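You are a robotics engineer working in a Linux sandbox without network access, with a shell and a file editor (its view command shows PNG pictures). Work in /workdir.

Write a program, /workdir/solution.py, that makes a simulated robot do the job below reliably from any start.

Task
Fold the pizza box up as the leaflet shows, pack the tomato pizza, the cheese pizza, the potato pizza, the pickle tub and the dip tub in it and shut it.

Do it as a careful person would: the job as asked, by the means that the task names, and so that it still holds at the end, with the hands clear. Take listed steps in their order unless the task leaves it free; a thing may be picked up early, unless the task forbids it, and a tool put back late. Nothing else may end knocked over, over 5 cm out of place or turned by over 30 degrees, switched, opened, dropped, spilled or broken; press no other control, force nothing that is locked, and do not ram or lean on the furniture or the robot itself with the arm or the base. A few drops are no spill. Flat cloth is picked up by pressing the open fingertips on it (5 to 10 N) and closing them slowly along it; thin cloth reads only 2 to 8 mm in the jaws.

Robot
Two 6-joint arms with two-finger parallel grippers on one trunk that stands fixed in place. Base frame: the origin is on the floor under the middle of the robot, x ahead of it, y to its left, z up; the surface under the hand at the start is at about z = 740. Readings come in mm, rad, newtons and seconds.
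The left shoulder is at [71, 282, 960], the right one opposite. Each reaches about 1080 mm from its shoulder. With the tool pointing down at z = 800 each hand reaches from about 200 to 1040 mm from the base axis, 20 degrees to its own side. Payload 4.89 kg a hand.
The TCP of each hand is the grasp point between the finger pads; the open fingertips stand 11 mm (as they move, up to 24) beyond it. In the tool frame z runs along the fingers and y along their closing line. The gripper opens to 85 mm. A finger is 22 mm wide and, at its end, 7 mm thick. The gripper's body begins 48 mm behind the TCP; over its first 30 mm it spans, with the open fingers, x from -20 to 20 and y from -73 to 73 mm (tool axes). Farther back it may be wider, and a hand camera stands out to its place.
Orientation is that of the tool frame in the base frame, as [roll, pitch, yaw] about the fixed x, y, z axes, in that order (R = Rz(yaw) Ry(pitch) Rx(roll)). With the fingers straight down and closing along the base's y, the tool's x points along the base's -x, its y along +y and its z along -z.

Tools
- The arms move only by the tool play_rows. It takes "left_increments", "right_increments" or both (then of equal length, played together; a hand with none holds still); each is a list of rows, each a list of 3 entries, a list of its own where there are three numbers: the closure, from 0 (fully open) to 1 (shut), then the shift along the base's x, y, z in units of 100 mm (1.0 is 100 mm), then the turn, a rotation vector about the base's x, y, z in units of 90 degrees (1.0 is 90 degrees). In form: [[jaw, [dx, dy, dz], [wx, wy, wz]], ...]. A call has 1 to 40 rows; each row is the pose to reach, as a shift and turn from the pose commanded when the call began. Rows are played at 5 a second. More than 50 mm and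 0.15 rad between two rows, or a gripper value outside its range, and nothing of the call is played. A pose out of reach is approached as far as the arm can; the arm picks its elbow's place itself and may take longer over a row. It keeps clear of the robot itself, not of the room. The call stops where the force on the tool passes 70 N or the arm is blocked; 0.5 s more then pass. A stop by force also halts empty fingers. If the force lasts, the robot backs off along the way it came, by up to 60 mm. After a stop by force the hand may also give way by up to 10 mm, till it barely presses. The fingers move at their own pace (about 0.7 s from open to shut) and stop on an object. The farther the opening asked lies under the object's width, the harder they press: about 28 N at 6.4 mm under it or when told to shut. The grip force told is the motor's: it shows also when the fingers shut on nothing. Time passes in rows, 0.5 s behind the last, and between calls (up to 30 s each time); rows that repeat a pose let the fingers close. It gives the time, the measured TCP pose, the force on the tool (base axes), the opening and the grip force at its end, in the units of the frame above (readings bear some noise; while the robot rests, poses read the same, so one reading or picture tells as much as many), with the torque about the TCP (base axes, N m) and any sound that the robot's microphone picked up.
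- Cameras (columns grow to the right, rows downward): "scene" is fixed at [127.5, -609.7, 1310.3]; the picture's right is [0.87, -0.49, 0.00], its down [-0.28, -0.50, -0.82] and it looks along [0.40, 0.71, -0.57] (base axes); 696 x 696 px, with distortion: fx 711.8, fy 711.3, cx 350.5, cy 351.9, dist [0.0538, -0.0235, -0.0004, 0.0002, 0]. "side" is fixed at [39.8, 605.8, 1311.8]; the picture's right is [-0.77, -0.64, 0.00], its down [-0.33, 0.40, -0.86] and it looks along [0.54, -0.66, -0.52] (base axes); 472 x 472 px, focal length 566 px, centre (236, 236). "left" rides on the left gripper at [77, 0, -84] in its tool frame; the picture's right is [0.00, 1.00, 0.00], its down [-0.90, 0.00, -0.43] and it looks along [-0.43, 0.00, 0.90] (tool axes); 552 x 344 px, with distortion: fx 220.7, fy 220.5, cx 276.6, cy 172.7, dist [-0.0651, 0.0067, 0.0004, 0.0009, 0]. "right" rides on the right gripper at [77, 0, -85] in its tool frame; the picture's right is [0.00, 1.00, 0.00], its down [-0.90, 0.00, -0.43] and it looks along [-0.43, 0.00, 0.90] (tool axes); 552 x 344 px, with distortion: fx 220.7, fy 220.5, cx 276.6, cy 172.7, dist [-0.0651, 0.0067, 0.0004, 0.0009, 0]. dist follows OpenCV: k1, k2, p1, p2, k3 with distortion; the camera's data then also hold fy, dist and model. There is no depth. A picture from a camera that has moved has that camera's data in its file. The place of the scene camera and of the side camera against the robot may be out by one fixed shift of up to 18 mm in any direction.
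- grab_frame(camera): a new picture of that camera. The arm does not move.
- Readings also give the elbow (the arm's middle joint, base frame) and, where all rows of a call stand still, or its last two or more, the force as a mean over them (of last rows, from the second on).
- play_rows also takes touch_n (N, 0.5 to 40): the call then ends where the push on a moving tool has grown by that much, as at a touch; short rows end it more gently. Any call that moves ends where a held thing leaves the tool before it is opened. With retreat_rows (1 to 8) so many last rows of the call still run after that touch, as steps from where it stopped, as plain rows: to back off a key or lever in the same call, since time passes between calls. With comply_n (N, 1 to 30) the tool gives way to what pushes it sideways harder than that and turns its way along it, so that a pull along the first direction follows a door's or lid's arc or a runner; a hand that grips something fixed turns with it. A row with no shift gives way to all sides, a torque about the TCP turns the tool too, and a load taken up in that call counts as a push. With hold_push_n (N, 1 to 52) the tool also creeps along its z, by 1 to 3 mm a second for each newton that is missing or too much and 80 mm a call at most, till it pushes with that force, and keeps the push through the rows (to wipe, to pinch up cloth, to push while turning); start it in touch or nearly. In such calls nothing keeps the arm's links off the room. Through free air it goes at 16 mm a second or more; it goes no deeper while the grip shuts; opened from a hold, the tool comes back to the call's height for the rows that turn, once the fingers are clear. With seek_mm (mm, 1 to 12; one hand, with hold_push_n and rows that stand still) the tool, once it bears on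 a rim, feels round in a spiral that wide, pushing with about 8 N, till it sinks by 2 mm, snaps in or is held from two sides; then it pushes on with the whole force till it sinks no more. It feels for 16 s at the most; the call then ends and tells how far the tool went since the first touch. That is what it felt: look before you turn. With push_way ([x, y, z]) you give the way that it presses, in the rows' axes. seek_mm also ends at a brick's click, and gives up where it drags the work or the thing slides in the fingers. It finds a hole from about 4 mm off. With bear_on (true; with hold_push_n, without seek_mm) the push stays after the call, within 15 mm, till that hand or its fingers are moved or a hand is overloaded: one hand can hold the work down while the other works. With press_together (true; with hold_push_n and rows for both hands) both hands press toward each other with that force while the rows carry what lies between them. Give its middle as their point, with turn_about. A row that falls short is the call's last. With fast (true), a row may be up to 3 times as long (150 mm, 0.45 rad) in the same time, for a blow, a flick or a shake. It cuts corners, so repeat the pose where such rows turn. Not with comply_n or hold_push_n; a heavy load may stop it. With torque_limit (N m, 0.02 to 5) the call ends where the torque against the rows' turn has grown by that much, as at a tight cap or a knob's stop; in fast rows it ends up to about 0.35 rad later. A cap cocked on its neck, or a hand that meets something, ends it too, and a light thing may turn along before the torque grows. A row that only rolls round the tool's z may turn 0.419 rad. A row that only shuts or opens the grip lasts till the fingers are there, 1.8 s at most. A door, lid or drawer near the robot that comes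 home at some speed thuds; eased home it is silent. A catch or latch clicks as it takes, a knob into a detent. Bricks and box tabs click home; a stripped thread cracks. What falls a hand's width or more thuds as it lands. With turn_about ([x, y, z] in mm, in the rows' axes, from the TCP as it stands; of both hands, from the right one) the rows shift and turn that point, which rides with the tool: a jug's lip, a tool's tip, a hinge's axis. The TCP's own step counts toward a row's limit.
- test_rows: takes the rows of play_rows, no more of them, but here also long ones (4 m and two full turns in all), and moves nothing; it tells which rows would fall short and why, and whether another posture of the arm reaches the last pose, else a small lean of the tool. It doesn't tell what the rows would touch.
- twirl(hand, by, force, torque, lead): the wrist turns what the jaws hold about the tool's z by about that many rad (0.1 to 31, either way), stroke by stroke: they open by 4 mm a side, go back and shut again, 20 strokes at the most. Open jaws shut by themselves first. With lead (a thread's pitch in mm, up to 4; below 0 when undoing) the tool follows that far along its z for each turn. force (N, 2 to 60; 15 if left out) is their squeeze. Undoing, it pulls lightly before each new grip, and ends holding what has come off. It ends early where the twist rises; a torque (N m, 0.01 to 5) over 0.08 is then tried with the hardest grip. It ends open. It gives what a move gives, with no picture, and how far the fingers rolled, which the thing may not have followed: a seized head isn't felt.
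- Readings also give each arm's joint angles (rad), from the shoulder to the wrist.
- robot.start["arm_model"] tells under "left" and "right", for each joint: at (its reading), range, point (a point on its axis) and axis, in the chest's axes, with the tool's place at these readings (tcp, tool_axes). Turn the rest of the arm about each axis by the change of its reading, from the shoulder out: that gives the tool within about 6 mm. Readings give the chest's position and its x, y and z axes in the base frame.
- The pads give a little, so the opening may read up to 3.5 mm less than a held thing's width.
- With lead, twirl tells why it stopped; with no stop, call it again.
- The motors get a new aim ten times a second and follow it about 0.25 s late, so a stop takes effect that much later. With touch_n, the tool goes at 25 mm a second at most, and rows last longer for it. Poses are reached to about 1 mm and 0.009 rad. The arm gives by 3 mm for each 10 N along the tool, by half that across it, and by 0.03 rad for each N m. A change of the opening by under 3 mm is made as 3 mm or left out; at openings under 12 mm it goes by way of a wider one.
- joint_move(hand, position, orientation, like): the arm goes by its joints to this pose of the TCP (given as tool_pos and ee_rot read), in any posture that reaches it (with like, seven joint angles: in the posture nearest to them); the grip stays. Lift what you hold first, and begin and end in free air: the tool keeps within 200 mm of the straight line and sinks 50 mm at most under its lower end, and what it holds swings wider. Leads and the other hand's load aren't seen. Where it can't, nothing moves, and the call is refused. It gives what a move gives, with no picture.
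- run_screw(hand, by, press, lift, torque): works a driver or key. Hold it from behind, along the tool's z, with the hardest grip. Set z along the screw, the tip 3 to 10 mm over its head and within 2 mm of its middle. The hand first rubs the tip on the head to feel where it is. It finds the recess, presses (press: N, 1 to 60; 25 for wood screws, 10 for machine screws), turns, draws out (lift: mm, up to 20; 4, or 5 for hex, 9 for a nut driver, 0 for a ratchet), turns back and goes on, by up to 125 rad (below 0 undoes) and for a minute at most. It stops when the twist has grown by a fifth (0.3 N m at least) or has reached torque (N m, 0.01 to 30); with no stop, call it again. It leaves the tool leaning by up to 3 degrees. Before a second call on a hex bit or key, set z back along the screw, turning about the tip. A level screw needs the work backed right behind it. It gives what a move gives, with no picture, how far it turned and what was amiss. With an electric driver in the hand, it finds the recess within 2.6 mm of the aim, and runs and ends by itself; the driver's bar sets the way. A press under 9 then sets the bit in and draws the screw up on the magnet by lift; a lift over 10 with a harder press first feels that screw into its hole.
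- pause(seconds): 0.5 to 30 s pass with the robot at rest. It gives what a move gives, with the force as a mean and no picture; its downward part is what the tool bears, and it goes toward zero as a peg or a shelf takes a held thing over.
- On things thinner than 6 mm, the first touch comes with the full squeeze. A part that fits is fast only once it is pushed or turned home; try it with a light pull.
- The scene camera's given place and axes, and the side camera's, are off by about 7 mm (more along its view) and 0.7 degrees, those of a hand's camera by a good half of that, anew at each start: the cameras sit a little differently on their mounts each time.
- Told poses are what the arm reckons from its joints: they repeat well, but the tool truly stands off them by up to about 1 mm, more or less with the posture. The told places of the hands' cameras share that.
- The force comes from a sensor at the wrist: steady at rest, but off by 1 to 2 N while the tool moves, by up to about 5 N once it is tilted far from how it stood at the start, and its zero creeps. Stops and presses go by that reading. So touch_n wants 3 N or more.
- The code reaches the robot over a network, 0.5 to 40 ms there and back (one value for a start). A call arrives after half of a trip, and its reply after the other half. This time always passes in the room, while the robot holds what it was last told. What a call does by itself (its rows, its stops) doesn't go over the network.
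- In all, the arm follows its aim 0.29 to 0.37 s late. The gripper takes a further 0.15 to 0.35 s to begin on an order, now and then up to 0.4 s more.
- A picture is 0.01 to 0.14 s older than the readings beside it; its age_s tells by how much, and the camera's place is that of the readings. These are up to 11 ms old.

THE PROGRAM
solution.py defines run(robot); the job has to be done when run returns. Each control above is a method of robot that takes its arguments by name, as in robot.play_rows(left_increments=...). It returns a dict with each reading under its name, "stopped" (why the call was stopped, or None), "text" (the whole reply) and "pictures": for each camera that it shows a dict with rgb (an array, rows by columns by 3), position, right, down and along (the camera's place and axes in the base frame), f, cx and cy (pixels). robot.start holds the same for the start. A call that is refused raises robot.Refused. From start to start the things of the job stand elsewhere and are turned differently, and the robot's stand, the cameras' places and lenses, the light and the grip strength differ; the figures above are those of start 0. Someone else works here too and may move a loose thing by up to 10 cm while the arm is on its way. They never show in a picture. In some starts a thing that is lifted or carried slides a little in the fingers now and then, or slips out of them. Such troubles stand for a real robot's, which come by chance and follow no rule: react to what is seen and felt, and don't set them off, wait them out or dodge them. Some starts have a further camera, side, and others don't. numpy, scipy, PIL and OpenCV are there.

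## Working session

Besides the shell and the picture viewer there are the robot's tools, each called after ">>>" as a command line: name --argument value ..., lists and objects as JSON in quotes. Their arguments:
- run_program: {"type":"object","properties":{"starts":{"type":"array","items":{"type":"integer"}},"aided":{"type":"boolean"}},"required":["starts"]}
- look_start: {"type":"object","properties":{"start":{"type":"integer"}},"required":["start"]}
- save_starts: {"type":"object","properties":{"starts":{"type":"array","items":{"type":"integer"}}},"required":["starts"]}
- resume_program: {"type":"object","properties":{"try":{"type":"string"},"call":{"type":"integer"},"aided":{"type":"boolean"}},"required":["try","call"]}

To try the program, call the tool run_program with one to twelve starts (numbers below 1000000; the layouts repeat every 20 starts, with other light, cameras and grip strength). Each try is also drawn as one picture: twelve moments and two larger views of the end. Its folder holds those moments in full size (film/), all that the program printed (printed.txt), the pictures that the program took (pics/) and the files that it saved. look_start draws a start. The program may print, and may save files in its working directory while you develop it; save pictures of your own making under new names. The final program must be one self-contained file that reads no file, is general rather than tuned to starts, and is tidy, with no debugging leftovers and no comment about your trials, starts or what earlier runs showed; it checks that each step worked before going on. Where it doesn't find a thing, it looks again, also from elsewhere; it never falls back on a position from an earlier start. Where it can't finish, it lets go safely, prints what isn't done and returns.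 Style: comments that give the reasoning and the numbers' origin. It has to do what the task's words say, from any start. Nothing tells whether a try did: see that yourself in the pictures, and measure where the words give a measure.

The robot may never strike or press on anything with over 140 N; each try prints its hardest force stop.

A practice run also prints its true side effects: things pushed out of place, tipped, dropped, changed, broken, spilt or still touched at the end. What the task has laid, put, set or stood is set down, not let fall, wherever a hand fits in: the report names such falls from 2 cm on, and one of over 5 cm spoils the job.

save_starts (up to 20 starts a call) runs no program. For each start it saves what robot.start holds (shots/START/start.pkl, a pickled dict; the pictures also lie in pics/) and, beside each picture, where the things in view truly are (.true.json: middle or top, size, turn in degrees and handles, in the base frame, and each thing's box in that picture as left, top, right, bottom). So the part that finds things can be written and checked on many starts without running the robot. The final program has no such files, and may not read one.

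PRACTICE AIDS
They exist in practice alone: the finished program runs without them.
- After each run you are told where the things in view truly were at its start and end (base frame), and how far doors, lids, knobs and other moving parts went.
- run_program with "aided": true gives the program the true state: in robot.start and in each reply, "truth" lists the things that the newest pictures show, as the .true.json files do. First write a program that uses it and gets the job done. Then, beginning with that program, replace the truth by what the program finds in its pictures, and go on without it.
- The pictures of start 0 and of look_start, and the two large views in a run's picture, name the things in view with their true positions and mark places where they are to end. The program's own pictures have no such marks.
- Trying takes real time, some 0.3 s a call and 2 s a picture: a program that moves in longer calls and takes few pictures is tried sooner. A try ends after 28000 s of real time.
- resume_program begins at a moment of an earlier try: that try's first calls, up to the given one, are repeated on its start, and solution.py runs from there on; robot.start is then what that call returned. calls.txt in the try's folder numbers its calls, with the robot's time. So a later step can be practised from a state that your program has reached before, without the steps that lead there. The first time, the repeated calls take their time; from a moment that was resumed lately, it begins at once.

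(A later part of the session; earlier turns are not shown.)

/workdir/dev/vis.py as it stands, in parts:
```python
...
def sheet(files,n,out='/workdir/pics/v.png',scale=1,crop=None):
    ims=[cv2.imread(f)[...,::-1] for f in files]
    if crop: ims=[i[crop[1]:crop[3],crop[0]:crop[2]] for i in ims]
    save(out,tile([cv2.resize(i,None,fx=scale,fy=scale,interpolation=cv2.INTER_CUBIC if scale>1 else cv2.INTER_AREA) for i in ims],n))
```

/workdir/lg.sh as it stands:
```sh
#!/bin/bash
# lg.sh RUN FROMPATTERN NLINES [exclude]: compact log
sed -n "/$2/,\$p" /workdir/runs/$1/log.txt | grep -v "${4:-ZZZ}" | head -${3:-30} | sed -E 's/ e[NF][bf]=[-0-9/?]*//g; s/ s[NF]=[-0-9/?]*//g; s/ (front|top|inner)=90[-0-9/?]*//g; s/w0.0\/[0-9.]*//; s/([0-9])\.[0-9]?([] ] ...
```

>>> run_program --starts '[20,29,31,33,22,7,35,57]' --aided true

```text
start 20: the program ran to its end; ended at 578 s after 305 calls; force stops 0; side effects: pz tomato was dropped, not set down; tomato pizza was let fall 5 cm into its place; picture: runs/062_start20/film.png
truly, at the start (base frame, mm): pizza box middle [463.0, 76.0, 741.0], turned 148.0 degrees; tomato pizza middle [693.0, 111.0, 750.0], turned 94.0 degrees; pizza box inside top [462.0, 75.0, 743.0], turned 148.0 degrees; cheese pizza middle [654.0, 22.0, 750.0], turned 177.0 degrees; potato pizza middle [672.0, -62.0, 750.0], turned 176.0 degrees; pickle tub middle [717.0, 243.0, 750.0], turned 5.0 degrees; dip tub middle [600.0, -226.0, 750.0], turned 106.0 degrees; pizza box inner wall middle [553.0, 222.0, 741.0], turned to 0.0 degrees (shut 90.0, open 0.0); pizza box wall top middle [538.0, 199.0, 741.0], turned to -0.0 degrees (shut 90.0, open 0.0); pizza box right front ear middle [430.0, 235.0, 741.0], turned to -0.0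 degrees (shut 90.0, open 0.0); pizza box front wall middle [524.0, 175.0, 741.0], turned to -0.0 degrees (shut 90.0, open 0.0); pizza box left front ear middle [619.0, 118.0, 741.0], turned to -0.0 degrees (shut 90.0, open 0.0); pizza box right side middle [368.0, 135.0, 741.0], turned to 0.0 degrees (shut 90.0, open 0.0); potato rack middle [602.0, 575.0, 765.0], turned -90.0 degrees; round tub lid middle [669.0, -470.0, 745.0], turned -90.0 degrees; sauce tub middle [582.0, -470.0, 755.0], turned -90.0 degrees
truly, at the end (base frame, mm): pizza box middle [465.0, 72.0, 741.0], turned 149.0 degrees; tomato pizza middle [626.0, 44.0, 764.0], turned 69.0 degrees; pizza box inside top [464.0, 71.0, 743.0], turned 149.0 degrees; cheese pizza middle [654.0, 22.0, 750.0], turned 177.0 degrees; potato pizza middle [672.0, -62.0, 750.0], turned 176.0 degrees; pickle tub middle [717.0, 243.0, 750.0], turned 5.0 degrees; dip tub middle [600.0, -226.0, 750.0], turned 106.0 degrees; pizza box lid flap middle [323.0, -162.0, 887.0], turned to 56.6 degrees (shut 90.0, open 0.0); pizza box right lid wing middle [295.0, -54.0, 834.0], turned to 95.0 degrees (shut 90.0, open 0.0); pizza box lid middle [359.0, -102.0, 817.0], turned to 3.5 degrees (shut 90.0, open 0.0); pizza box left lid wing middle [433.0, -137.0, 834.0], turned to 93.8 degrees (shut 90.0, open 0.0); pizza box wall top middle [511.0, 148.0, 791.0], turned to 88.2 degrees (shut 90.0, open 0.0); pizza box front wall middle [513.0, 151.0, 766.0], turned to 89.4 degrees (shut 90.0, open 0.0); pizza box inner wall middle [509.0, 145.0, 767.0], turned to 91.0 degrees (shut 90.0, open 0.0); pizza box right front ear middle [462.0, 178.0, 766.0], turned to 89.6 degrees (shut 90.0, open 0.0); pizza box left front ear middle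 [560.0, 118.0, 766.0], turned to 89.6 degrees (shut 90.0, open 0.0)
truly, parts that move: pizza box inner wall turns from 90 (shut) to 0 (open) degrees: 0 at the start, 0 to 108.8 on the way, 91 at the end; pizza box wall top turns from 90 (shut) to 0 (open) degrees: -0 at the start, -0 to 97.5 on the way, 88.2 at the end; pizza box right front ear turns from 90 (shut) to 0 (open) degrees: -0 at the start, -72.4 to 90.2 on the way, 89.6 at the end; pizza box front wall turns from 90 (shut) to 0 (open) degrees: -0 at the start, -0.1 to 90.5 on the way, 89.4 at the end; pizza box left front ear turns from 90 (shut) to 0 (open) degrees: -0 at the start, -69.6 to 91.8 on the way, 89.6 at the end; pizza box right side turns from 90 (shut) to 0 (open) degrees: 0 at the start, 0 to 158.9 on the way, 89.9 at the end; pizza box left lid wing turns from 90 (shut) to 0 (open) degrees: 0 at the start, 0 to 172 on the way, 93.8 at the end; pizza box lid turns from 90 (shut) to 0 (open) degrees: -0 at the start, -0.1 to 15 on the way, 3.5 at the end
While trying to pack the tomato pizza: the box was not recognised.
While trying to pack the tomato pizza: the tomato pizza slipped out.
While trying to pack the tomato pizza: the tomato pizza was not found.
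While trying to pack the tomato pizza: the tomato pizza was not found.
FAILED in pack could not pack the tomato pizza

start 29: the program ran to its end; ended at 624 s after 327 calls; force stops 0; side effects: none; picture: runs/062_start29/film.png
truly, at the start (base frame, mm): pizza box middle [501.0, 154.0, 741.0], turned 171.0 degrees; tomato pizza middle [749.0, 274.0, 750.0], turned -130.0 degrees; pizza box inside top [501.0, 153.0, 743.0], turned 171.0 degrees; cheese pizza middle [762.0, -55.0, 750.0], turned -179.0 degrees; potato pizza middle [711.0, 175.0, 750.0], turned -134.0 degrees; pickle tub middle [723.0, 94.0, 750.0], turned 0.0 degrees; dip tub middle [668.0, -258.0, 750.0], turned 6.0 degrees; pizza box left lid wing middle [565.0, -89.0, 741.0], turned to 0.0 degrees (shut 90.0, open 0.0); pizza box lid flap middle [448.0, -175.0, 741.0], turned to 0.0 degrees (shut 90.0, open 0.0); pizza box lid middle [465.0, -70.0, 741.0], turned to 0.0 degrees (shut 90.0, open 0.0); pizza box left front ear middle [630.0, 253.0, 741.0], turned to -0.0 degrees (shut 90.0, open 0.0); small croquette middle [520.0, -365.0, 759.0], turned -90.0 degrees; pizza box inner wall middle [529.0, 324.0, 741.0], turned to 0.0 degrees (shut 90.0, open 0.0); pizza box wall top middle [524.0, 297.0, 741.0], turned to 0.0 degrees (shut 90.0, open 0.0); potato rack middle [652.0, 575.0, 765.0], turned -90.0 degrees; cheese potato price card middle [832.0, 518.0, 781.0], turned -90.0 degrees
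truly, at the end (base frame, mm): pizza box middle [504.0, 152.0, 741.0], turned 172.0 degrees; tomato pizza middle [748.0, 269.0, 750.0], turned -124.0 degrees; pizza box inside top [504.0, 150.0, 743.0], turned 172.0 degrees; cheese pizza middle [762.0, -55.0, 750.0], turned -179.0 degrees; potato pizza middle [711.0, 175.0, 750.0], turned -134.0 degrees; pickle tub middle [723.0, 94.0, 750.0], turned 0.0 degrees; dip tub middle [668.0, -258.0, 750.0], turned 6.0 degrees; pizza box lid flap middle [464.0, -122.0, 884.0], turned to 56.9 degrees (shut 90.0, open 0.0); pizza box right lid wing middle [397.0, -32.0, 833.0], turned to 95.4 degrees (shut 90.0, open 0.0); pizza box lid middle [475.0, -52.0, 816.0], turned to 3.0 degrees (shut 90.0, open 0.0); pizza box left lid wing middle [555.0, -55.0, 833.0], turned to 95.8 degrees (shut 90.0, open 0.0); pizza box wall top middle [517.0, 239.0, 791.0], turned to 87.7 degrees (shut 90.0, open 0.0); pizza box front wall middle [518.0, 242.0, 766.0], turned to 89.4 degrees (shut 90.0, open 0.0); pizza box inner wall middle [517.0, 235.0, 767.0], turned to 91.4 degrees (shut 90.0, open 0.0); pizza box right front ear middle [461.0, 247.0, 766.0], turned to 89.6 degrees (shut 90.0, open 0.0); pizza box left front ear middle [574.0, 231.0, 766.0], turned to 89.6 degrees (shut 90.0, open 0.0)
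truly, parts that move: pizza box left lid wing turns from 90 (shut) to 0 (open) degrees: 0 at the start, 0 to 172 on the way, 95.8 at the end; pizza box lid flap turns from 90 (shut) to 0 (open) degrees: 0 at the start, -1.3 to 57 on the way, 56.9 at the end; pizza box lid turns from 90 (shut) to 0 (open) degrees: 0 at the start, -0.2 to 14.5 on the way, 3 at the end; pizza box left front ear turns from 90 (shut) to 0 (open) degrees: -0 at the start, -68.7 to 93.6 on the way, 89.6 at the end; pizza box inner wall turns from 90 (shut) to 0 (open) degrees: 0 at the start, 0 to 109.1 on the way, 91.4 at the end; pizza box wall top turns from 90 (shut) to 0 (open) degrees: 0 at the start, 0 to 97.3 on the way, 87.7 at the end; pizza box right side turns from 90 (shut) to 0 (open) degrees: 0 at the start, 0 to 158.5 on the way, 89.9 at the end; pizza box right front ear turns from 90 (shut) to 0 (open) degrees: -0 at the start, -71.1 to 93.1 on the way, 89.6 at the end
While trying to pack the tomato pizza: the box was not recognised.
While trying to pack the tomato pizza: the box was not recognised.
While trying to pack the tomato pizza: the tomato pizza was not found.
While trying to pack the tomato pizza: the box was not recognised.
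FAILED in pack could not pack the tomato pizza

start 31: the program ran to its end; ended at 342 s after 172 calls; force stops 0; side effects: none; picture: runs/062_start31/film.png
truly, at the start (base frame, mm): pizza box middle [424.0, 160.0, 741.0], turned 7.0 degrees; tomato pizza middle [699.0, 132.0, 750.0], turned 115.0 degrees; pizza box inside top [423.0, 161.0, 743.0], turned 7.0 degrees; cheese pizza middle [646.0, 26.0, 750.0], turned -10.0 degrees; potato pizza middle [597.0, -68.0, 750.0], turned -82.0 degrees; pickle tub middle [720.0, 227.0, 750.0], turned 50.0 degrees; dip tub middle [650.0, -208.0, 750.0], turned -101.0 degrees; pizza box right back ear middle [520.0, 288.0, 741.0], turned to 0.0 degrees (shut 90.0, open 0.0); small croquette middle [470.0, -365.0, 759.0], turned -90.0 degrees; pizza box right lid wing middle [496.0, 401.0, 741.0], turned to 0.0 degrees (shut 90.0, open 0.0); pizza box right side middle [534.0, 173.0, 741.0], turned to -0.0 degrees (shut 90.0, open 0.0); chicken bite middle [392.0, -360.0, 758.0], turned -90.0 degrees; cheese potato price card middle [782.0, 518.0, 781.0], turned -90.0 degrees; pizza box inner wall middle [445.0, -11.0, 741.0], turned to 0.0 degrees (shut 90.0, open 0.0); pizza box back wall middle [409.0, 275.0, 741.0], turned to -0.0 degrees (shut 90.0, open 0.0); pizza box wall top middle [441.0, 17.0, 741.0], turned to 0.0 degrees (shut 90.0, open 0.0)
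truly, at the end (base frame, mm): pizza box middle [420.0, 158.0, 741.0], turned -5.0 degrees; tomato pizza middle [699.0, 132.0, 750.0], turned 115.0 degrees; pizza box inside top [420.0, 160.0, 743.0], turned -5.0 degrees; cheese pizza middle [646.0, 26.0, 750.0], turned -10.0 degrees; potato pizza middle [597.0, -68.0, 750.0], turned -82.0 degrees; pickle tub middle [720.0, 227.0, 750.0], turned 50.0 degrees; dip tub middle [650.0, -208.0, 750.0], turned -101.0 degrees; pizza box wall top middle [413.0, 70.0, 791.0], turned to 87.2 degrees (shut 90.0, open 0.0); pizza box front wall middle [412.0, 67.0, 766.0], turned to 89.4 degrees (shut 90.0, open 0.0); pizza box lid flap middle [449.0, 491.0, 742.0], turned to 0.0 degrees (shut 90.0, open 0.0); pizza box inner wall middle [413.0, 74.0, 767.0], turned to 92.0 degrees (shut 90.0, open 0.0); pizza box left front ear middle [356.0, 75.0, 766.0], turned to 89.6 degrees (shut 90.0, open 0.0); pizza box right front ear middle [470.0, 65.0, 766.0], turned to 89.6 degrees (shut 90.0, open 0.0); pizza box lid middle [440.0, 385.0, 741.0], turned to -0.0 degrees (shut 90.0, open 0.0); pizza box left lid wing middle [339.0, 396.0, 742.0], turned to 0.0 degrees (shut 90.0, open 0.0); pizza box right lid wing middle [541.0, 379.0, 742.0], turned to 0.1 degrees (shut 90.0, open 0.0)
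truly, parts that move: pizza box right back ear turns from 90 (shut) to 0 (open) degrees: 0 at the start, -71 to 86.8 on the way, 86.4 at the end; pizza box right lid wing turns from 90 (shut) to 0 (open) degrees: 0 at the start, 0 to 0.1 on the way, 0.1 at the end; pizza box right side turns from 90 (shut) to 0 (open) degrees: -0 at the start, -0 to 158.5 on the way, 90 at the end; pizza box inner wall turns from 90 (shut) to 0 (open) degrees: 0 at the start, 0 to 107.8 on the way, 92 at the end; pizza box back wall turns from 90 (shut) to 0 (open) degrees: -0 at the start, -0 to 0.5 on the way, 0 at the end; pizza box wall top turns from 90 (shut) to 0 (open) degrees: 0 at the start, 0 to 97.5 on the way, 87.2 at the end; pizza box left side turns from 90 (shut) to 0 (open) degrees: -0 at the start, -0 to 158.3 on the way, 89.9 at the end; pizza box front wall turns from 90 (shut) to 0 (open) degrees: -0 at the start, -0.1 to 90.5 on the way, 89.4 at the end
FAILED in raise_lid could not raise the lid

start 33: the program ran to its end; ended at 363 s after 174 calls; force stops 0; side effects: none; picture: runs/062_start33/film.png
truly, at the start (base frame, mm): pizza box middle [459.0, -48.0, 741.0], turned 159.0 degrees; tomato pizza middle [697.0, 52.0, 750.0], turned -72.0 degrees; pizza box inside top [459.0, -50.0, 743.0], turned 159.0 degrees; cheese pizza middle [726.0, -78.0, 750.0], turned 173.0 degrees; potato pizza middle [694.0, -168.0, 750.0], turned 1.0 degrees; pickle tub middle [696.0, 156.0, 750.0], turned 97.0 degrees; dip tub middle [603.0, -250.0, 750.0], turned 53.0 degrees; pizza box left lid wing middle [473.0, -300.0, 741.0], turned to 0.0 degrees (shut 90.0, open 0.0); small croquette middle [470.0, -465.0, 759.0], turned -90.0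 degrees; pizza box lid middle [379.0, -261.0, 741.0], turned to 0.0 degrees (shut 90.0, open 0.0); pizza box left back ear middle [522.0, -196.0, 741.0], turned to 0.0 degrees (shut 90.0, open 0.0); chicken bite middle [392.0, -460.0, 758.0], turned -90.0 degrees; pizza box lid flap middle [342.0, -361.0, 741.0], turned to 0.0 degrees (shut 90.0, open 0.0); pizza box back wall middle [418.0, -157.0, 741.0], turned to -0.0 degrees (shut 90.0, open 0.0); chicken bite middle [392.0, -527.0, 758.0], turned -90.0 degrees; glazed rib middle [470.0, -564.0, 758.0], turned -90.0 degrees
truly, at the end (base frame, mm): pizza box middle [459.0, -49.0, 741.0], turned -179.0 degrees; tomato pizza middle [697.0, 52.0, 750.0], turned -72.0 degrees; pizza box inside top [459.0, -50.0, 743.0], turned -179.0 degrees; cheese pizza middle [726.0, -78.0, 750.0], turned 173.0 degrees; potato pizza middle [694.0, -168.0, 750.0], turned 1.0 degrees; pickle tub middle [696.0, 156.0, 750.0], turned 97.0 degrees; dip tub middle [603.0, -250.0, 750.0], turned 53.0 degrees; pizza box lid flap middle [463.0, -345.0, 870.0], turned to 1.3 degrees (shut 90.0, open 0.0); pizza box lid middle [462.0, -256.0, 813.0], turned to 1.3 degrees (shut 90.0, open 0.0); pizza box right lid wing middle [361.0, -260.0, 815.0], turned to 0.0 degrees (shut 90.0, open 0.0); pizza box left lid wing middle [563.0, -257.0, 815.0], turned to -0.0 degrees (shut 90.0, open 0.0); pizza box wall top middle [458.0, 40.0, 791.0], turned to 89.0 degrees (shut 90.0, open 0.0); small croquette middle [470.0, -465.0, 759.0], turned -90.0 degrees; pizza box front wall middle [458.0, 43.0, 766.0], turned to 89.4 degrees (shut 90.0, open 0.0); pizza box inner wall middle [458.0, 36.0, 766.0], turned to 90.2 degrees (shut 90.0, open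 0.0); chicken bite middle [392.0, -460.0, 758.0], turned -90.0 degrees
truly, parts that move: pizza box left lid wing turns from 90 (shut) to 0 (open) degrees: 0 at the start, 0 to 0 on the way, -0 at the end; pizza box lid turns from 90 (shut) to 0 (open) degrees: 0 at the start, -0.3 to 13.1 on the way, 1.3 at the end; pizza box left back ear turns from 90 (shut) to 0 (open) degrees: 0 at the start, -68.7 to 86.6 on the way, 86.4 at the end; pizza box lid flap turns from 90 (shut) to 0 (open) degrees: 0 at the start, 0 to 2.2 on the way, 1.3 at the end; pizza box back wall turns from 90 (shut) to 0 (open) degrees: -0 at the start, -0 to 0.5 on the way, 0.1 at the end; pizza box right front ear turns from 90 (shut) to 0 (open) degrees: -0 at the start, -69.9 to 90.6 on the way, 89.6 at the end; pizza box inner wall turns from 90 (shut) to 0 (open) degrees: 0 at the start, 0 to 107.7 on the way, 90.2 at the end; pizza box wall top turns from 90 (shut) to 0 (open) degrees: -0 at the start, -0 to 97.5 on the way, 89 at the end
FAILED in fold_wings could not crease a wing

start 22: the program ran to its end; ended at 636 s after 327 calls; force stops 0; side effects: none; picture: runs/062_start22/film.png
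truly, at the start (base frame, mm): pizza box middle [527.0, 181.0, 741.0], turned -173.0 degrees; tomato pizza middle [766.0, 62.0, 750.0], turned 146.0 degrees; pizza box inside top [527.0, 179.0, 743.0], turned -173.0 degrees; cheese pizza middle [736.0, 246.0, 750.0], turned -105.0 degrees; potato pizza middle [774.0, -49.0, 750.0], turned -147.0 degrees; pickle tub middle [722.0, 147.0, 750.0], turned 159.0 degrees; dip tub middle [645.0, -249.0, 750.0], turned -90.0 degrees; pizza box left front ear middle [623.0, 311.0, 741.0], turned to -0.0 degrees (shut 90.0, open 0.0); pizza box inner wall middle [506.0, 351.0, 741.0], turned to 0.0 degrees (shut 90.0, open 0.0); pizza box wall top middle [509.0, 324.0, 741.0], turned to -0.0 degrees (shut 90.0, open 0.0); pizza box front wall middle [513.0, 296.0, 741.0], turned to -0.0 degrees (shut 90.0, open 0.0); pizza box left side middle [638.0, 195.0, 741.0], turned to 0.0 degrees (shut 90.0, open 0.0); potato rack middle [652.0, 575.0, 765.0], turned -90.0 degrees; cheese potato price card middle [832.0, 518.0, 781.0], turned -90.0 degrees; pizza box right front ear middle [402.0, 284.0, 741.0], turned to -0.0 degrees (shut 90.0, open 0.0); pizza box lid flap middle [569.0, -150.0, 741.0], turned to 0.0 degrees (shut 90.0, open 0.0)
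truly, at the end (base frame, mm): pizza box middle [527.0, 181.0, 741.0], turned -172.0 degrees; tomato pizza middle [767.0, 58.0, 750.0], turned 146.0 degrees; pizza box inside top [528.0, 179.0, 743.0], turned -172.0 degrees; cheese pizza middle [736.0, 246.0, 750.0], turned -105.0 degrees; potato pizza middle [774.0, -49.0, 750.0], turned -147.0 degrees; pickle tub middle [722.0, 147.0, 750.0], turned 159.0 degrees; dip tub middle [645.0, -249.0, 750.0], turned -90.0 degrees; pizza box lid flap middle [565.0, -93.0, 884.0], turned to 57.0 degrees (shut 90.0, open 0.0); pizza box lid middle [555.0, -23.0, 816.0], turned to 1.3 degrees (shut 90.0, open 0.0); pizza box left lid wing middle [633.0, -4.0, 834.0], turned to 95.4 degrees (shut 90.0, open 0.0); pizza box right lid wing middle [474.0, -26.0, 834.0], turned to 93.9 degrees (shut 90.0, open 0.0); pizza box wall top middle [515.0, 268.0, 791.0], turned to 88.2 degrees (shut 90.0, open 0.0); pizza box front wall middle [515.0, 272.0, 766.0], turned to 89.4 degrees (shut 90.0, open 0.0); pizza box inner wall middle [516.0, 264.0, 767.0], turned to 90.9 degrees (shut 90.0, open 0.0); pizza box right front ear middle [459.0, 260.0, 766.0], turned to 89.6 degrees (shut 90.0, open 0.0); pizza box left front ear middle [572.0, 276.0, 766.0], turned to 89.6 degrees (shut 90.0, open 0.0)
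truly, parts that move: pizza box left front ear turns from 90 (shut) to 0 (open) degrees: -0 at the start, -69.1 to 90.6 on the way, 89.6 at the end; pizza box inner wall turns from 90 (shut) to 0 (open) degrees: 0 at the start, 0 to 107.7 on the way, 90.9 at the end; pizza box wall top turns from 90 (shut) to 0 (open) degrees: -0 at the start, -0 to 97.7 on the way, 88.2 at the end; pizza box front wall turns from 90 (shut) to 0 (open) degrees: -0 at the start, -0.1 to 90.5 on the way, 89.4 at the end; pizza box left side turns from 90 (shut) to 0 (open) degrees: 0 at the start, 0 to 157.9 on the way, 89.9 at the end; pizza box right front ear turns from 90 (shut) to 0 (open) degrees: -0 at the start, -71.9 to 90.1 on the way, 89.6 at the end; pizza box lid flap turns from 90 (shut) to 0 (open) degrees: 0 at the start, -1.3 to 57 on the way, 57 at the end; pizza box right side turns from 90 (shut) to 0 (open) degrees: 0 at the start, 0 to 158.8 on the way, 89.9 at the end
While trying to pack the tomato pizza: the box was not recognised.
While trying to pack the tomato pizza: the box was not recognised.
While trying to pack the tomato pizza: the box was not recognised.
While trying to pack the tomato pizza: the box was not recognised.
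FAILED in pack could not pack the tomato pizza

start 7: the program ran to its end; ended at 658 s after 334 calls; force stops 0; side effects: none; picture: runs/062_start7/film.png
truly, at the start (base frame, mm): pizza box middle [486.0, 135.0, 741.0], turned -156.0 degrees; tomato pizza middle [719.0, 156.0, 750.0], turned 158.0 degrees; pizza box inside top [487.0, 133.0, 743.0], turned -156.0 degrees; cheese pizza middle [759.0, 45.0, 750.0], turned 160.0 degrees; potato pizza middle [760.0, -153.0, 750.0], turned 118.0 degrees; pickle tub middle [747.0, 258.0, 750.0], turned -144.0 degrees; dip tub middle [684.0, -278.0, 750.0], turned 135.0 degrees; pizza box lid flap middle [620.0, -171.0, 741.0], turned to 0.0 degrees (shut 90.0, open 0.0); pizza box left front ear middle [540.0, 287.0, 741.0], turned to -0.0 degrees (shut 90.0, open 0.0); pizza box lid middle [577.0, -73.0, 741.0], turned to 0.0 degrees (shut 90.0, open 0.0); pizza box left side middle [588.0, 180.0, 741.0], turned to 0.0 degrees (shut 90.0, open 0.0); small croquette middle [520.0, -365.0, 759.0], turned -90.0 degrees; pizza box left lid wing middle [671.0, -36.0, 741.0], turned to 0.0 degrees (shut 90.0, open 0.0); pizza box right lid wing middle [486.0, -117.0, 741.0], turned to 0.0 degrees (shut 90.0, open 0.0); sauce tub middle [632.0, -470.0, 755.0], turned -90.0 degrees; chicken bite middle [442.0, -360.0, 758.0], turned -90.0 degrees
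truly, at the end (base frame, mm): pizza box middle [487.0, 136.0, 741.0], turned -156.0 degrees; tomato pizza middle [725.0, 154.0, 750.0], turned -169.0 degrees; pizza box inside top [488.0, 134.0, 743.0], turned -156.0 degrees; cheese pizza middle [759.0, 45.0, 750.0], turned 160.0 degrees; potato pizza middle [760.0, -153.0, 750.0], turned 118.0 degrees; pickle tub middle [747.0, 258.0, 750.0], turned -144.0 degrees; dip tub middle [684.0, -278.0, 750.0], turned 135.0 degrees; pizza box lid flap middle [601.0, -117.0, 884.0], turned to 57.0 degrees (shut 90.0, open 0.0); pizza box lid middle [571.0, -51.0, 816.0], turned to 0.6 degrees (shut 90.0, open 0.0); pizza box left lid wing middle [642.0, -11.0, 834.0], turned to 94.5 degrees (shut 90.0, open 0.0); pizza box right lid wing middle [495.0, -77.0, 834.0], turned to 94.4 degrees (shut 90.0, open 0.0); pizza box wall top middle [451.0, 217.0, 791.0], turned to 87.3 degrees (shut 90.0, open 0.0); pizza box front wall middle [450.0, 220.0, 766.0], turned to 89.4 degrees (shut 90.0, open 0.0); pizza box inner wall middle [453.0, 213.0, 767.0], turned to 91.8 degrees (shut 90.0, open 0.0); pizza box right front ear middle [399.0, 193.0, 766.0], turned to 89.6 degrees (shut 90.0, open 0.0); pizza box left front ear middle [503.0, 240.0, 766.0], turned to 89.6 degrees (shut 90.0, open 0.0)
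truly, parts that move: pizza box lid flap turns from 90 (shut) to 0 (open) degrees: 0 at the start, -1.3 to 57.1 on the way, 57 at the end; pizza box left front ear turns from 90 (shut) to 0 (open) degrees: -0 at the start, -70.8 to 93.1 on the way, 89.6 at the end; pizza box lid turns from 90 (shut) to 0 (open) degrees: 0 at the start, -1.3 to 11.6 on the way, 0.6 at the end; pizza box left side turns from 90 (shut) to 0 (open) degrees: 0 at the start, 0 to 158.4 on the way, 90.1 at the end; pizza box left lid wing turns from 90 (shut) to 0 (open) degrees: 0 at the start, 0 to 172 on the way, 94.5 at the end; pizza box right lid wing turns from 90 (shut) to 0 (open) degrees: 0 at the start, 0 to 172 on the way, 94.4 at the end; pizza box front wall turns from 90 (shut) to 0 (open) degrees: -0 at the start, -0 to 90.6 on the way, 89.4 at the end; pizza box wall top turns from 90 (shut) to 0 (open) degrees: -0 at the start, -0 to 97.7 on the way, 87.3 at the end
While trying to pack the tomato pizza: the tomato pizza slipped out.
While trying to pack the tomato pizza: the box was not recognised.
While trying to pack the tomato pizza: the box was not recognised.
While trying to pack the tomato pizza: the box was not recognised.
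FAILED in pack could not pack the tomato pizza

start 35: the program ran to its end; ended at 585 s after 308 calls; force stops 0; side effects: pz tomato broken; pz tomato was dropped, not set down; tomato pizza was let fall 27 cm into its place; picture: runs/062_start35/film.png
truly, at the start (base frame, mm): pizza box middle [532.0, 122.0, 741.0], turned 159.0 degrees; tomato pizza middle [729.0, 100.0, 750.0], turned -115.0 degrees; pizza box inside top [531.0, 120.0, 743.0], turned 159.0 degrees; cheese pizza middle [713.0, -89.0, 750.0], turned -64.0 degrees; potato pizza middle [754.0, -239.0, 750.0], turned 116.0 degrees; pickle tub middle [754.0, 218.0, 750.0], turned -99.0 degrees; dip tub middle [791.0, -134.0, 750.0], turned 176.0 degrees; pizza box left lid wing middle [543.0, -129.0, 741.0], turned to 0.0 degrees (shut 90.0, open 0.0); pizza box front wall middle [574.0, 230.0, 741.0], turned to -0.0 degrees (shut 90.0, open 0.0); pizza box wall top middle [584.0, 256.0, 741.0], turned to -0.0 degrees (shut 90.0, open 0.0); pizza box inner wall middle [594.0, 282.0, 741.0], turned to 0.0 degrees (shut 90.0, open 0.0); pizza box left front ear middle [678.0, 192.0, 741.0], turned to -0.0 degrees (shut 90.0, open 0.0); pizza box lid middle [450.0, -90.0, 741.0], turned to 0.0 degrees (shut 90.0, open 0.0); pizza box lid flap middle [411.0, -189.0, 741.0], turned to 0.0 degrees (shut 90.0, open 0.0); pizza box right front ear middle [471.0, 272.0, 741.0], turned to 0.0 degrees (shut 90.0, open 0.0); pizza box left side middle [636.0, 82.0, 741.0], turned to 0.0 degrees (shut 90.0, open 0.0)
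truly, at the end (base frame, mm): pizza box middle [533.0, 122.0, 741.0], turned 159.0 degrees; tomato pizza middle [637.0, 258.0, 750.0], turned -146.0 degrees; pizza box inside top [533.0, 120.0, 743.0], turned 159.0 degrees; cheese pizza middle [713.0, -89.0, 750.0], turned -64.0 degrees; potato pizza middle [754.0, -239.0, 750.0], turned 116.0 degrees; pickle tub middle [754.0, 218.0, 750.0], turned -99.0 degrees; dip tub middle [791.0, -134.0, 750.0], turned 176.0 degrees; pizza box lid flap middle [444.0, -114.0, 909.0], turned to 52.7 degrees (shut 90.0, open 0.0); pizza box lid middle [464.0, -61.0, 827.0], turned to 17.5 degrees (shut 90.0, open 0.0); pizza box right lid wing middle [393.0, -21.0, 843.0], turned to 93.9 degrees (shut 90.0, open 0.0); pizza box left lid wing middle [544.0, -78.0, 843.0], turned to 93.8 degrees (shut 90.0, open 0.0); pizza box wall top middle [564.0, 205.0, 791.0], turned to 87.8 degrees (shut 90.0, open 0.0); pizza box front wall middle [566.0, 208.0, 766.0], turned to 89.4 degrees (shut 90.0, open 0.0); pizza box inner wall middle [563.0, 201.0, 767.0], turned to 91.4 degrees (shut 90.0, open 0.0); pizza box right front ear middle [511.0, 225.0, 766.0], turned to 89.6 degrees (shut 90.0, open 0.0); pizza box left front ear middle [618.0, 184.0, 766.0], turned to 89.6 degrees (shut 90.0, open 0.0)
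truly, parts that move: pizza box left lid wing turns from 90 (shut) to 0 (open) degrees: 0 at the start, 0 to 172 on the way, 93.8 at the end; pizza box front wall turns from 90 (shut) to 0 (open) degrees: -0 at the start, -0.1 to 90.6 on the way, 89.4 at the end; pizza box wall top turns from 90 (shut) to 0 (open) degrees: -0 at the start, -0 to 97.8 on the way, 87.8 at the end; pizza box inner wall turns from 90 (shut) to 0 (open) degrees: 0 at the start, 0 to 108.3 on the way, 91.4 at the end; pizza box left front ear turns from 90 (shut) to 0 (open) degrees: -0 at the start, -68.3 to 92.4 on the way, 89.6 at the end; pizza box lid turns from 90 (shut) to 0 (open) degrees: 0 at the start, -0.5 to 19.9 on the way, 17.5 at the end; pizza box lid flap turns from 90 (shut) to 0 (open) degrees: 0 at the start, -5.2 to 52.8 on the way, 52.7 at the end; pizza box right front ear turns from 90 (shut) to 0 (open) degrees: 0 at the start, -72.2 to 90.6 on the way, 89.6 at the end
While trying to pack the tomato pizza: the box was not recognised.
While trying to pack the tomato pizza: the box was not recognised.
While trying to pack the tomato pizza: the tomato pizza is not in the jaws.
While trying to pack the tomato pizza: the tomato pizza is no longer there.
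FAILED in pack could not pack the tomato pizza

start 57: the program ran to its end; ended at 484 s after 238 calls; force stops 0; side effects: none; picture: runs/062_start57/film.png
truly, at the start (base frame, mm): pizza box middle [539.0, -31.0, 741.0], turned 151.0 degrees; tomato pizza middle [762.0, 76.0, 750.0], turned -131.0 degrees; pizza box inside top [538.0, -33.0, 743.0], turned 151.0 degrees; cheese pizza middle [772.0, -31.0, 750.0], turned -175.0 degrees; potato pizza middle [756.0, -135.0, 750.0], turned 139.0 degrees; pickle tub middle [700.0, 183.0, 750.0], turned 69.0 degrees; dip tub middle [662.0, -303.0, 750.0], turned -118.0 degrees; pizza box right front ear middle [498.0, 125.0, 741.0], turned to -0.0 degrees (shut 90.0, open 0.0); pizza box wall top middle [608.0, 95.0, 741.0], turned to -0.0 degrees (shut 90.0, open 0.0); pizza box inner wall middle [622.0, 119.0, 741.0], turned to 0.0 degrees (shut 90.0, open 0.0); pizza box front wall middle [595.0, 71.0, 741.0], turned to -0.0 degrees (shut 90.0, open 0.0); pizza box right side middle [441.0, 23.0, 741.0], turned to 0.0 degrees (shut 90.0, open 0.0); pizza box left lid wing middle [515.0, -282.0, 741.0], turned to 0.0 degrees (shut 90.0, open 0.0); pizza box left back ear middle [579.0, -186.0, 741.0], turned to 0.0 degrees (shut 90.0, open 0.0); pizza box left front ear middle [693.0, 18.0, 741.0], turned to -0.0 degrees (shut 90.0, open 0.0); small croquette middle [520.0, -465.0, 759.0], turned -90.0 degrees
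truly, at the end (base frame, mm): pizza box middle [542.0, -33.0, 741.0], turned 152.0 degrees; tomato pizza middle [762.0, 76.0, 750.0], turned -131.0 degrees; pizza box inside top [541.0, -34.0, 743.0], turned 152.0 degrees; cheese pizza middle [772.0, -31.0, 750.0], turned -175.0 degrees; potato pizza middle [756.0, -135.0, 750.0], turned 139.0 degrees; pickle tub middle [700.0, 183.0, 750.0], turned 69.0 degrees; dip tub middle [662.0, -303.0, 750.0], turned -118.0 degrees; pizza box lid flap middle [413.0, -279.0, 883.0], turned to 56.5 degrees (shut 90.0, open 0.0); pizza box right lid wing middle [378.0, -171.0, 832.0], turned to 94.5 degrees (shut 90.0, open 0.0); pizza box lid middle [446.0, -215.0, 815.0], turned to 2.6 degrees (shut 90.0, open 0.0); pizza box left lid wing middle [521.0, -246.0, 832.0], turned to 94.8 degrees (shut 90.0, open 0.0); pizza box wall top middle [583.0, 45.0, 791.0], turned to 87.8 degrees (shut 90.0, open 0.0); pizza box front wall middle [584.0, 48.0, 766.0], turned to 89.4 degrees (shut 90.0, open 0.0); pizza box inner wall middle [581.0, 42.0, 767.0], turned to 91.3 degrees (shut 90.0, open 0.0); pizza box right front ear middle [532.0, 72.0, 766.0], turned to 89.6 degrees (shut 90.0, open 0.0); pizza box left front ear middle [634.0, 19.0, 766.0], turned to 89.6 degrees (shut 90.0, open 0.0)
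truly, parts that move: pizza box right front ear turns from 90 (shut) to 0 (open) degrees: -0 at the start, -72 to 90.2 on the way, 89.6 at the end; pizza box wall top turns from 90 (shut) to 0 (open) degrees: -0 at the start, -0 to 98 on the way, 87.8 at the end; pizza box inner wall turns from 90 (shut) to 0 (open) degrees: 0 at the start, 0 to 108 on the way, 91.3 at the end; pizza box front wall turns from 90 (shut) to 0 (open) degrees: -0 at the start, -0.1 to 90.5 on the way, 89.4 at the end; pizza box right side turns from 90 (shut) to 0 (open) degrees: 0 at the start, 0 to 158.8 on the way, 89.9 at the end; pizza box left lid wing turns from 90 (shut) to 0 (open) degrees: 0 at the start, 0 to 172 on the way, 94.8 at the end; pizza box left back ear turns from 90 (shut) to 0 (open) degrees: 0 at the start, -71 to 86.6 on the way, 86.4 at the end; pizza box left front ear turns from 90 (shut) to 0 (open) degrees: -0 at the start, -71 to 91.9 on the way, 89.6 at the end
FAILED in pack the dip tub was not found
```

```bash
cd /workdir
./lg.sh 062_start31 "STEP raise_lid" 26; echo; ./lg.sh 062_start33 "STEP raise_lid" 34
```

```text
124 234 STEP raise_lid
125 237 clamp r [0 -87 64] F[0 0 0] w45.2/0 hold [2 -0 49] 
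126 239 clamp r [-0 -88 22] F[0 0 0] w45.2/0 hold [1 -0 49] 
127 241 clamp r [-0 -90 19] F[-0 -2 -0] w9.6/22 hold [1 -0 49] 
128 242 release l [0 29 26] F[-0 0 -0] 
129 244 withdraw l [-0 329 239] F[0 -0 -0] 
130 246 raise_lid r [-1 -93 21] F[0 0 -0] w9.6/22 
131 248 swivel r [18 -90 21] F[0 0 -1] w9.6/23 
132 251 raise_lid l [-0 380 53] F[-1 0 1] 
133 252 raise_lid l [-0 337 44] F[-1 0 1] 
134 253 raise_lid r [-0 -88 20] F[-0 0 -0] w9.6/22 l [-0 333 57] F[-0 0 0] 
135 258 raise_lid l [-0 66 227] F[-1 0 0] 
136 261 raise_lid l [-0 348 114] F[-1 -0 0] 
137 264 look l [-0 205 270] F[-0 0 -0] w85.3/0 
138 264 SEE [421 158 -5] err [-0 -1 -0] n=191 0.85
139 268 withdraw l [0 330 240] F[0 -0 0] 
140 270 raise_lid r [-0 -92 21] F[1 0 -0] w9.6/23 
141 272 raise_lid l [0 379 53] F[-1 0 1] 
142 273 raise_lid l [0 337 44] F[-1 0 0] 
143 275 raise_lid r [-0 -87 20] F[0 0 0] w9.6/23 l [0 333 56] F[-1 0 0] 
144 279 raise_lid l [0 46 222] F[-0 0 1] 
145 282 raise_lid l [0 348 114] F[-1 0 1] 
146 286 look l [0 204 269] F[0 0 0] w85.3/0 
147 286 SEE [421 158 -5] err [-0 -0 -0] n=191 0.86
148 290 withdraw l [0 330 240] F[0 -0 0] 
149 291 raise_lid r [-0 -92 21] F[1 1 -1] w9.6/22 

123 227 STEP raise_lid
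124 229 clamp l [0 -87 63] F[-0 -0 0] w45.2/0 hold [1 -0 52] 
125 232 clamp l [0 -87 21] F[-0 0 0] w45.2/0 hold [0 -0 52] 
126 234 clamp l [0 -89 20] F[0 -4 0] w9.5/25 hold [0 0 52] 
127 235 release r [1 30 22] F[-0 -0 -1] 
128 237 withdraw r [-0 330 240] F[0 0 -0] 
129 240 raise_lid l [0 -91 22] F[-1 -0 -0] w9.5/26 
130 242 swivel l [33 -85 22] F[-1 -0 0] w9.5/26 
131 245 raise_lid r [0 379 53] F[-1 -0 -1] 
132 247 raise_lid r [1 337 44] F[-1 0 -1] 
133 248 raise_lid l [0 -87 20] F[-0 0 -0] w9.5/26 r [0 333 57] F[-0 0 -2] 
134 253 raise_lid r [0 67 227] F[-0 1 -0] 
135 256 raise_lid r [0 348 113] F[-0 -0 -0] 
136 259 look r [0 205 271] F[0 0 -0] w85.2/0 
137 259 SEE [457 -48 180] err [-1 0 -0] n=205 0.87 back=34/? flap=0/1
137 259 STEP fold_wings
138 261 look r [0 204 269] F[0 0 -0] w85.2/0 
139 261 SEE [458 -47 180] err [-0 1 -0] n=207 0.88 back=33/? lid=1/? flap=0/1 wN=3/?
140 265 roll_wing r [112 318 196] F[-1 -0 -1] w79.2/0 
141 267 roll_wing r [111 253 116] F[-0 0 -1] w79.2/0 
142 269 roll_wing r [111 190 161] F[-0 -0 -1] 
143 276 roll_wing r [96 168 175] F[-1 -0 -1] 
144 279 roll_wing r [95 276 183] F[-0 -0 -1] w24.8/0 
145 284 look r [0 205 270] F[0 0 0] w85.2/0 
146 284 SEE [458 -47 180] err [-0 1 -0] n=205 0.87 back=32/? flap=0/1 wN=2/?
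147 287 roll_wing r [111 321 191] F[-0 -0 -1] w81.2/0 
148 289 roll_wing r [111 255 113] F[-0 0 -1] w81.2/0 
149 292 roll_wing r [112 190 161] F[-0 -0 -1] 
150 299 roll_wing r [95 168 175] F[-1 -0 -1] 
151 301 roll_wing r [95 280 180] F[-0 -0 -1] w24.8/0 
152 306 look r [-0 205 270] F[0 0 -0] w85.2/0 
153 306 SEE [458 -47 180] err [-0 1 -0] n=205 0.88 back=32/? flap=0/1 wN=1/?
154 310 roll_wing r [111 322 189] F[-1 -0 -1] w79.2/0 
155 312 roll_wing r [112 256 111] F[-1 0 -1] w79.2/0 
```

```bash
cd /workdir && ls runs/062_start31/film | tr '\n' ' '; grep -n "" runs/062_start31/calls.txt | sed -n '128,138p' | cut -c1-150; python - <<'E'
exec(open('dev/vis.py').read())
import os
fs=sorted(glob.glob('runs/062_start31/film/*.png'))
sheet(fs[-6:-2],4,scale=0.55)
print(fs[-6:-2])
E
```

```text
00_0s.png 01_28s.png 02_45s.png 03_71s.png 04_89s.png 05_110s.png 06_134s.png 07_167s.png 08_197s.png 09_244s.png 10_290s.png 11_342s.png 128:128 241.7 s play_rows
129:129 244.4 s play_rows
130:130 245.8 s play_rows
131:131 248.5 s play_rows
132:132 250.7 s play_rows
133:133 251.9 s play_rows
134:134 253.4 s play_rows
135:135 258.1 s play_rows
136:136 260.7 s play_rows
137:137 264.1 s play_rows
138:138 264.1 s grab_frame
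['runs/062_start31/film/06_134s.png', 'runs/062_start31/film/07_167s.png', 'runs/062_start31/film/08_197s.png', 'runs/062_start31/film/09_244s.png']
```

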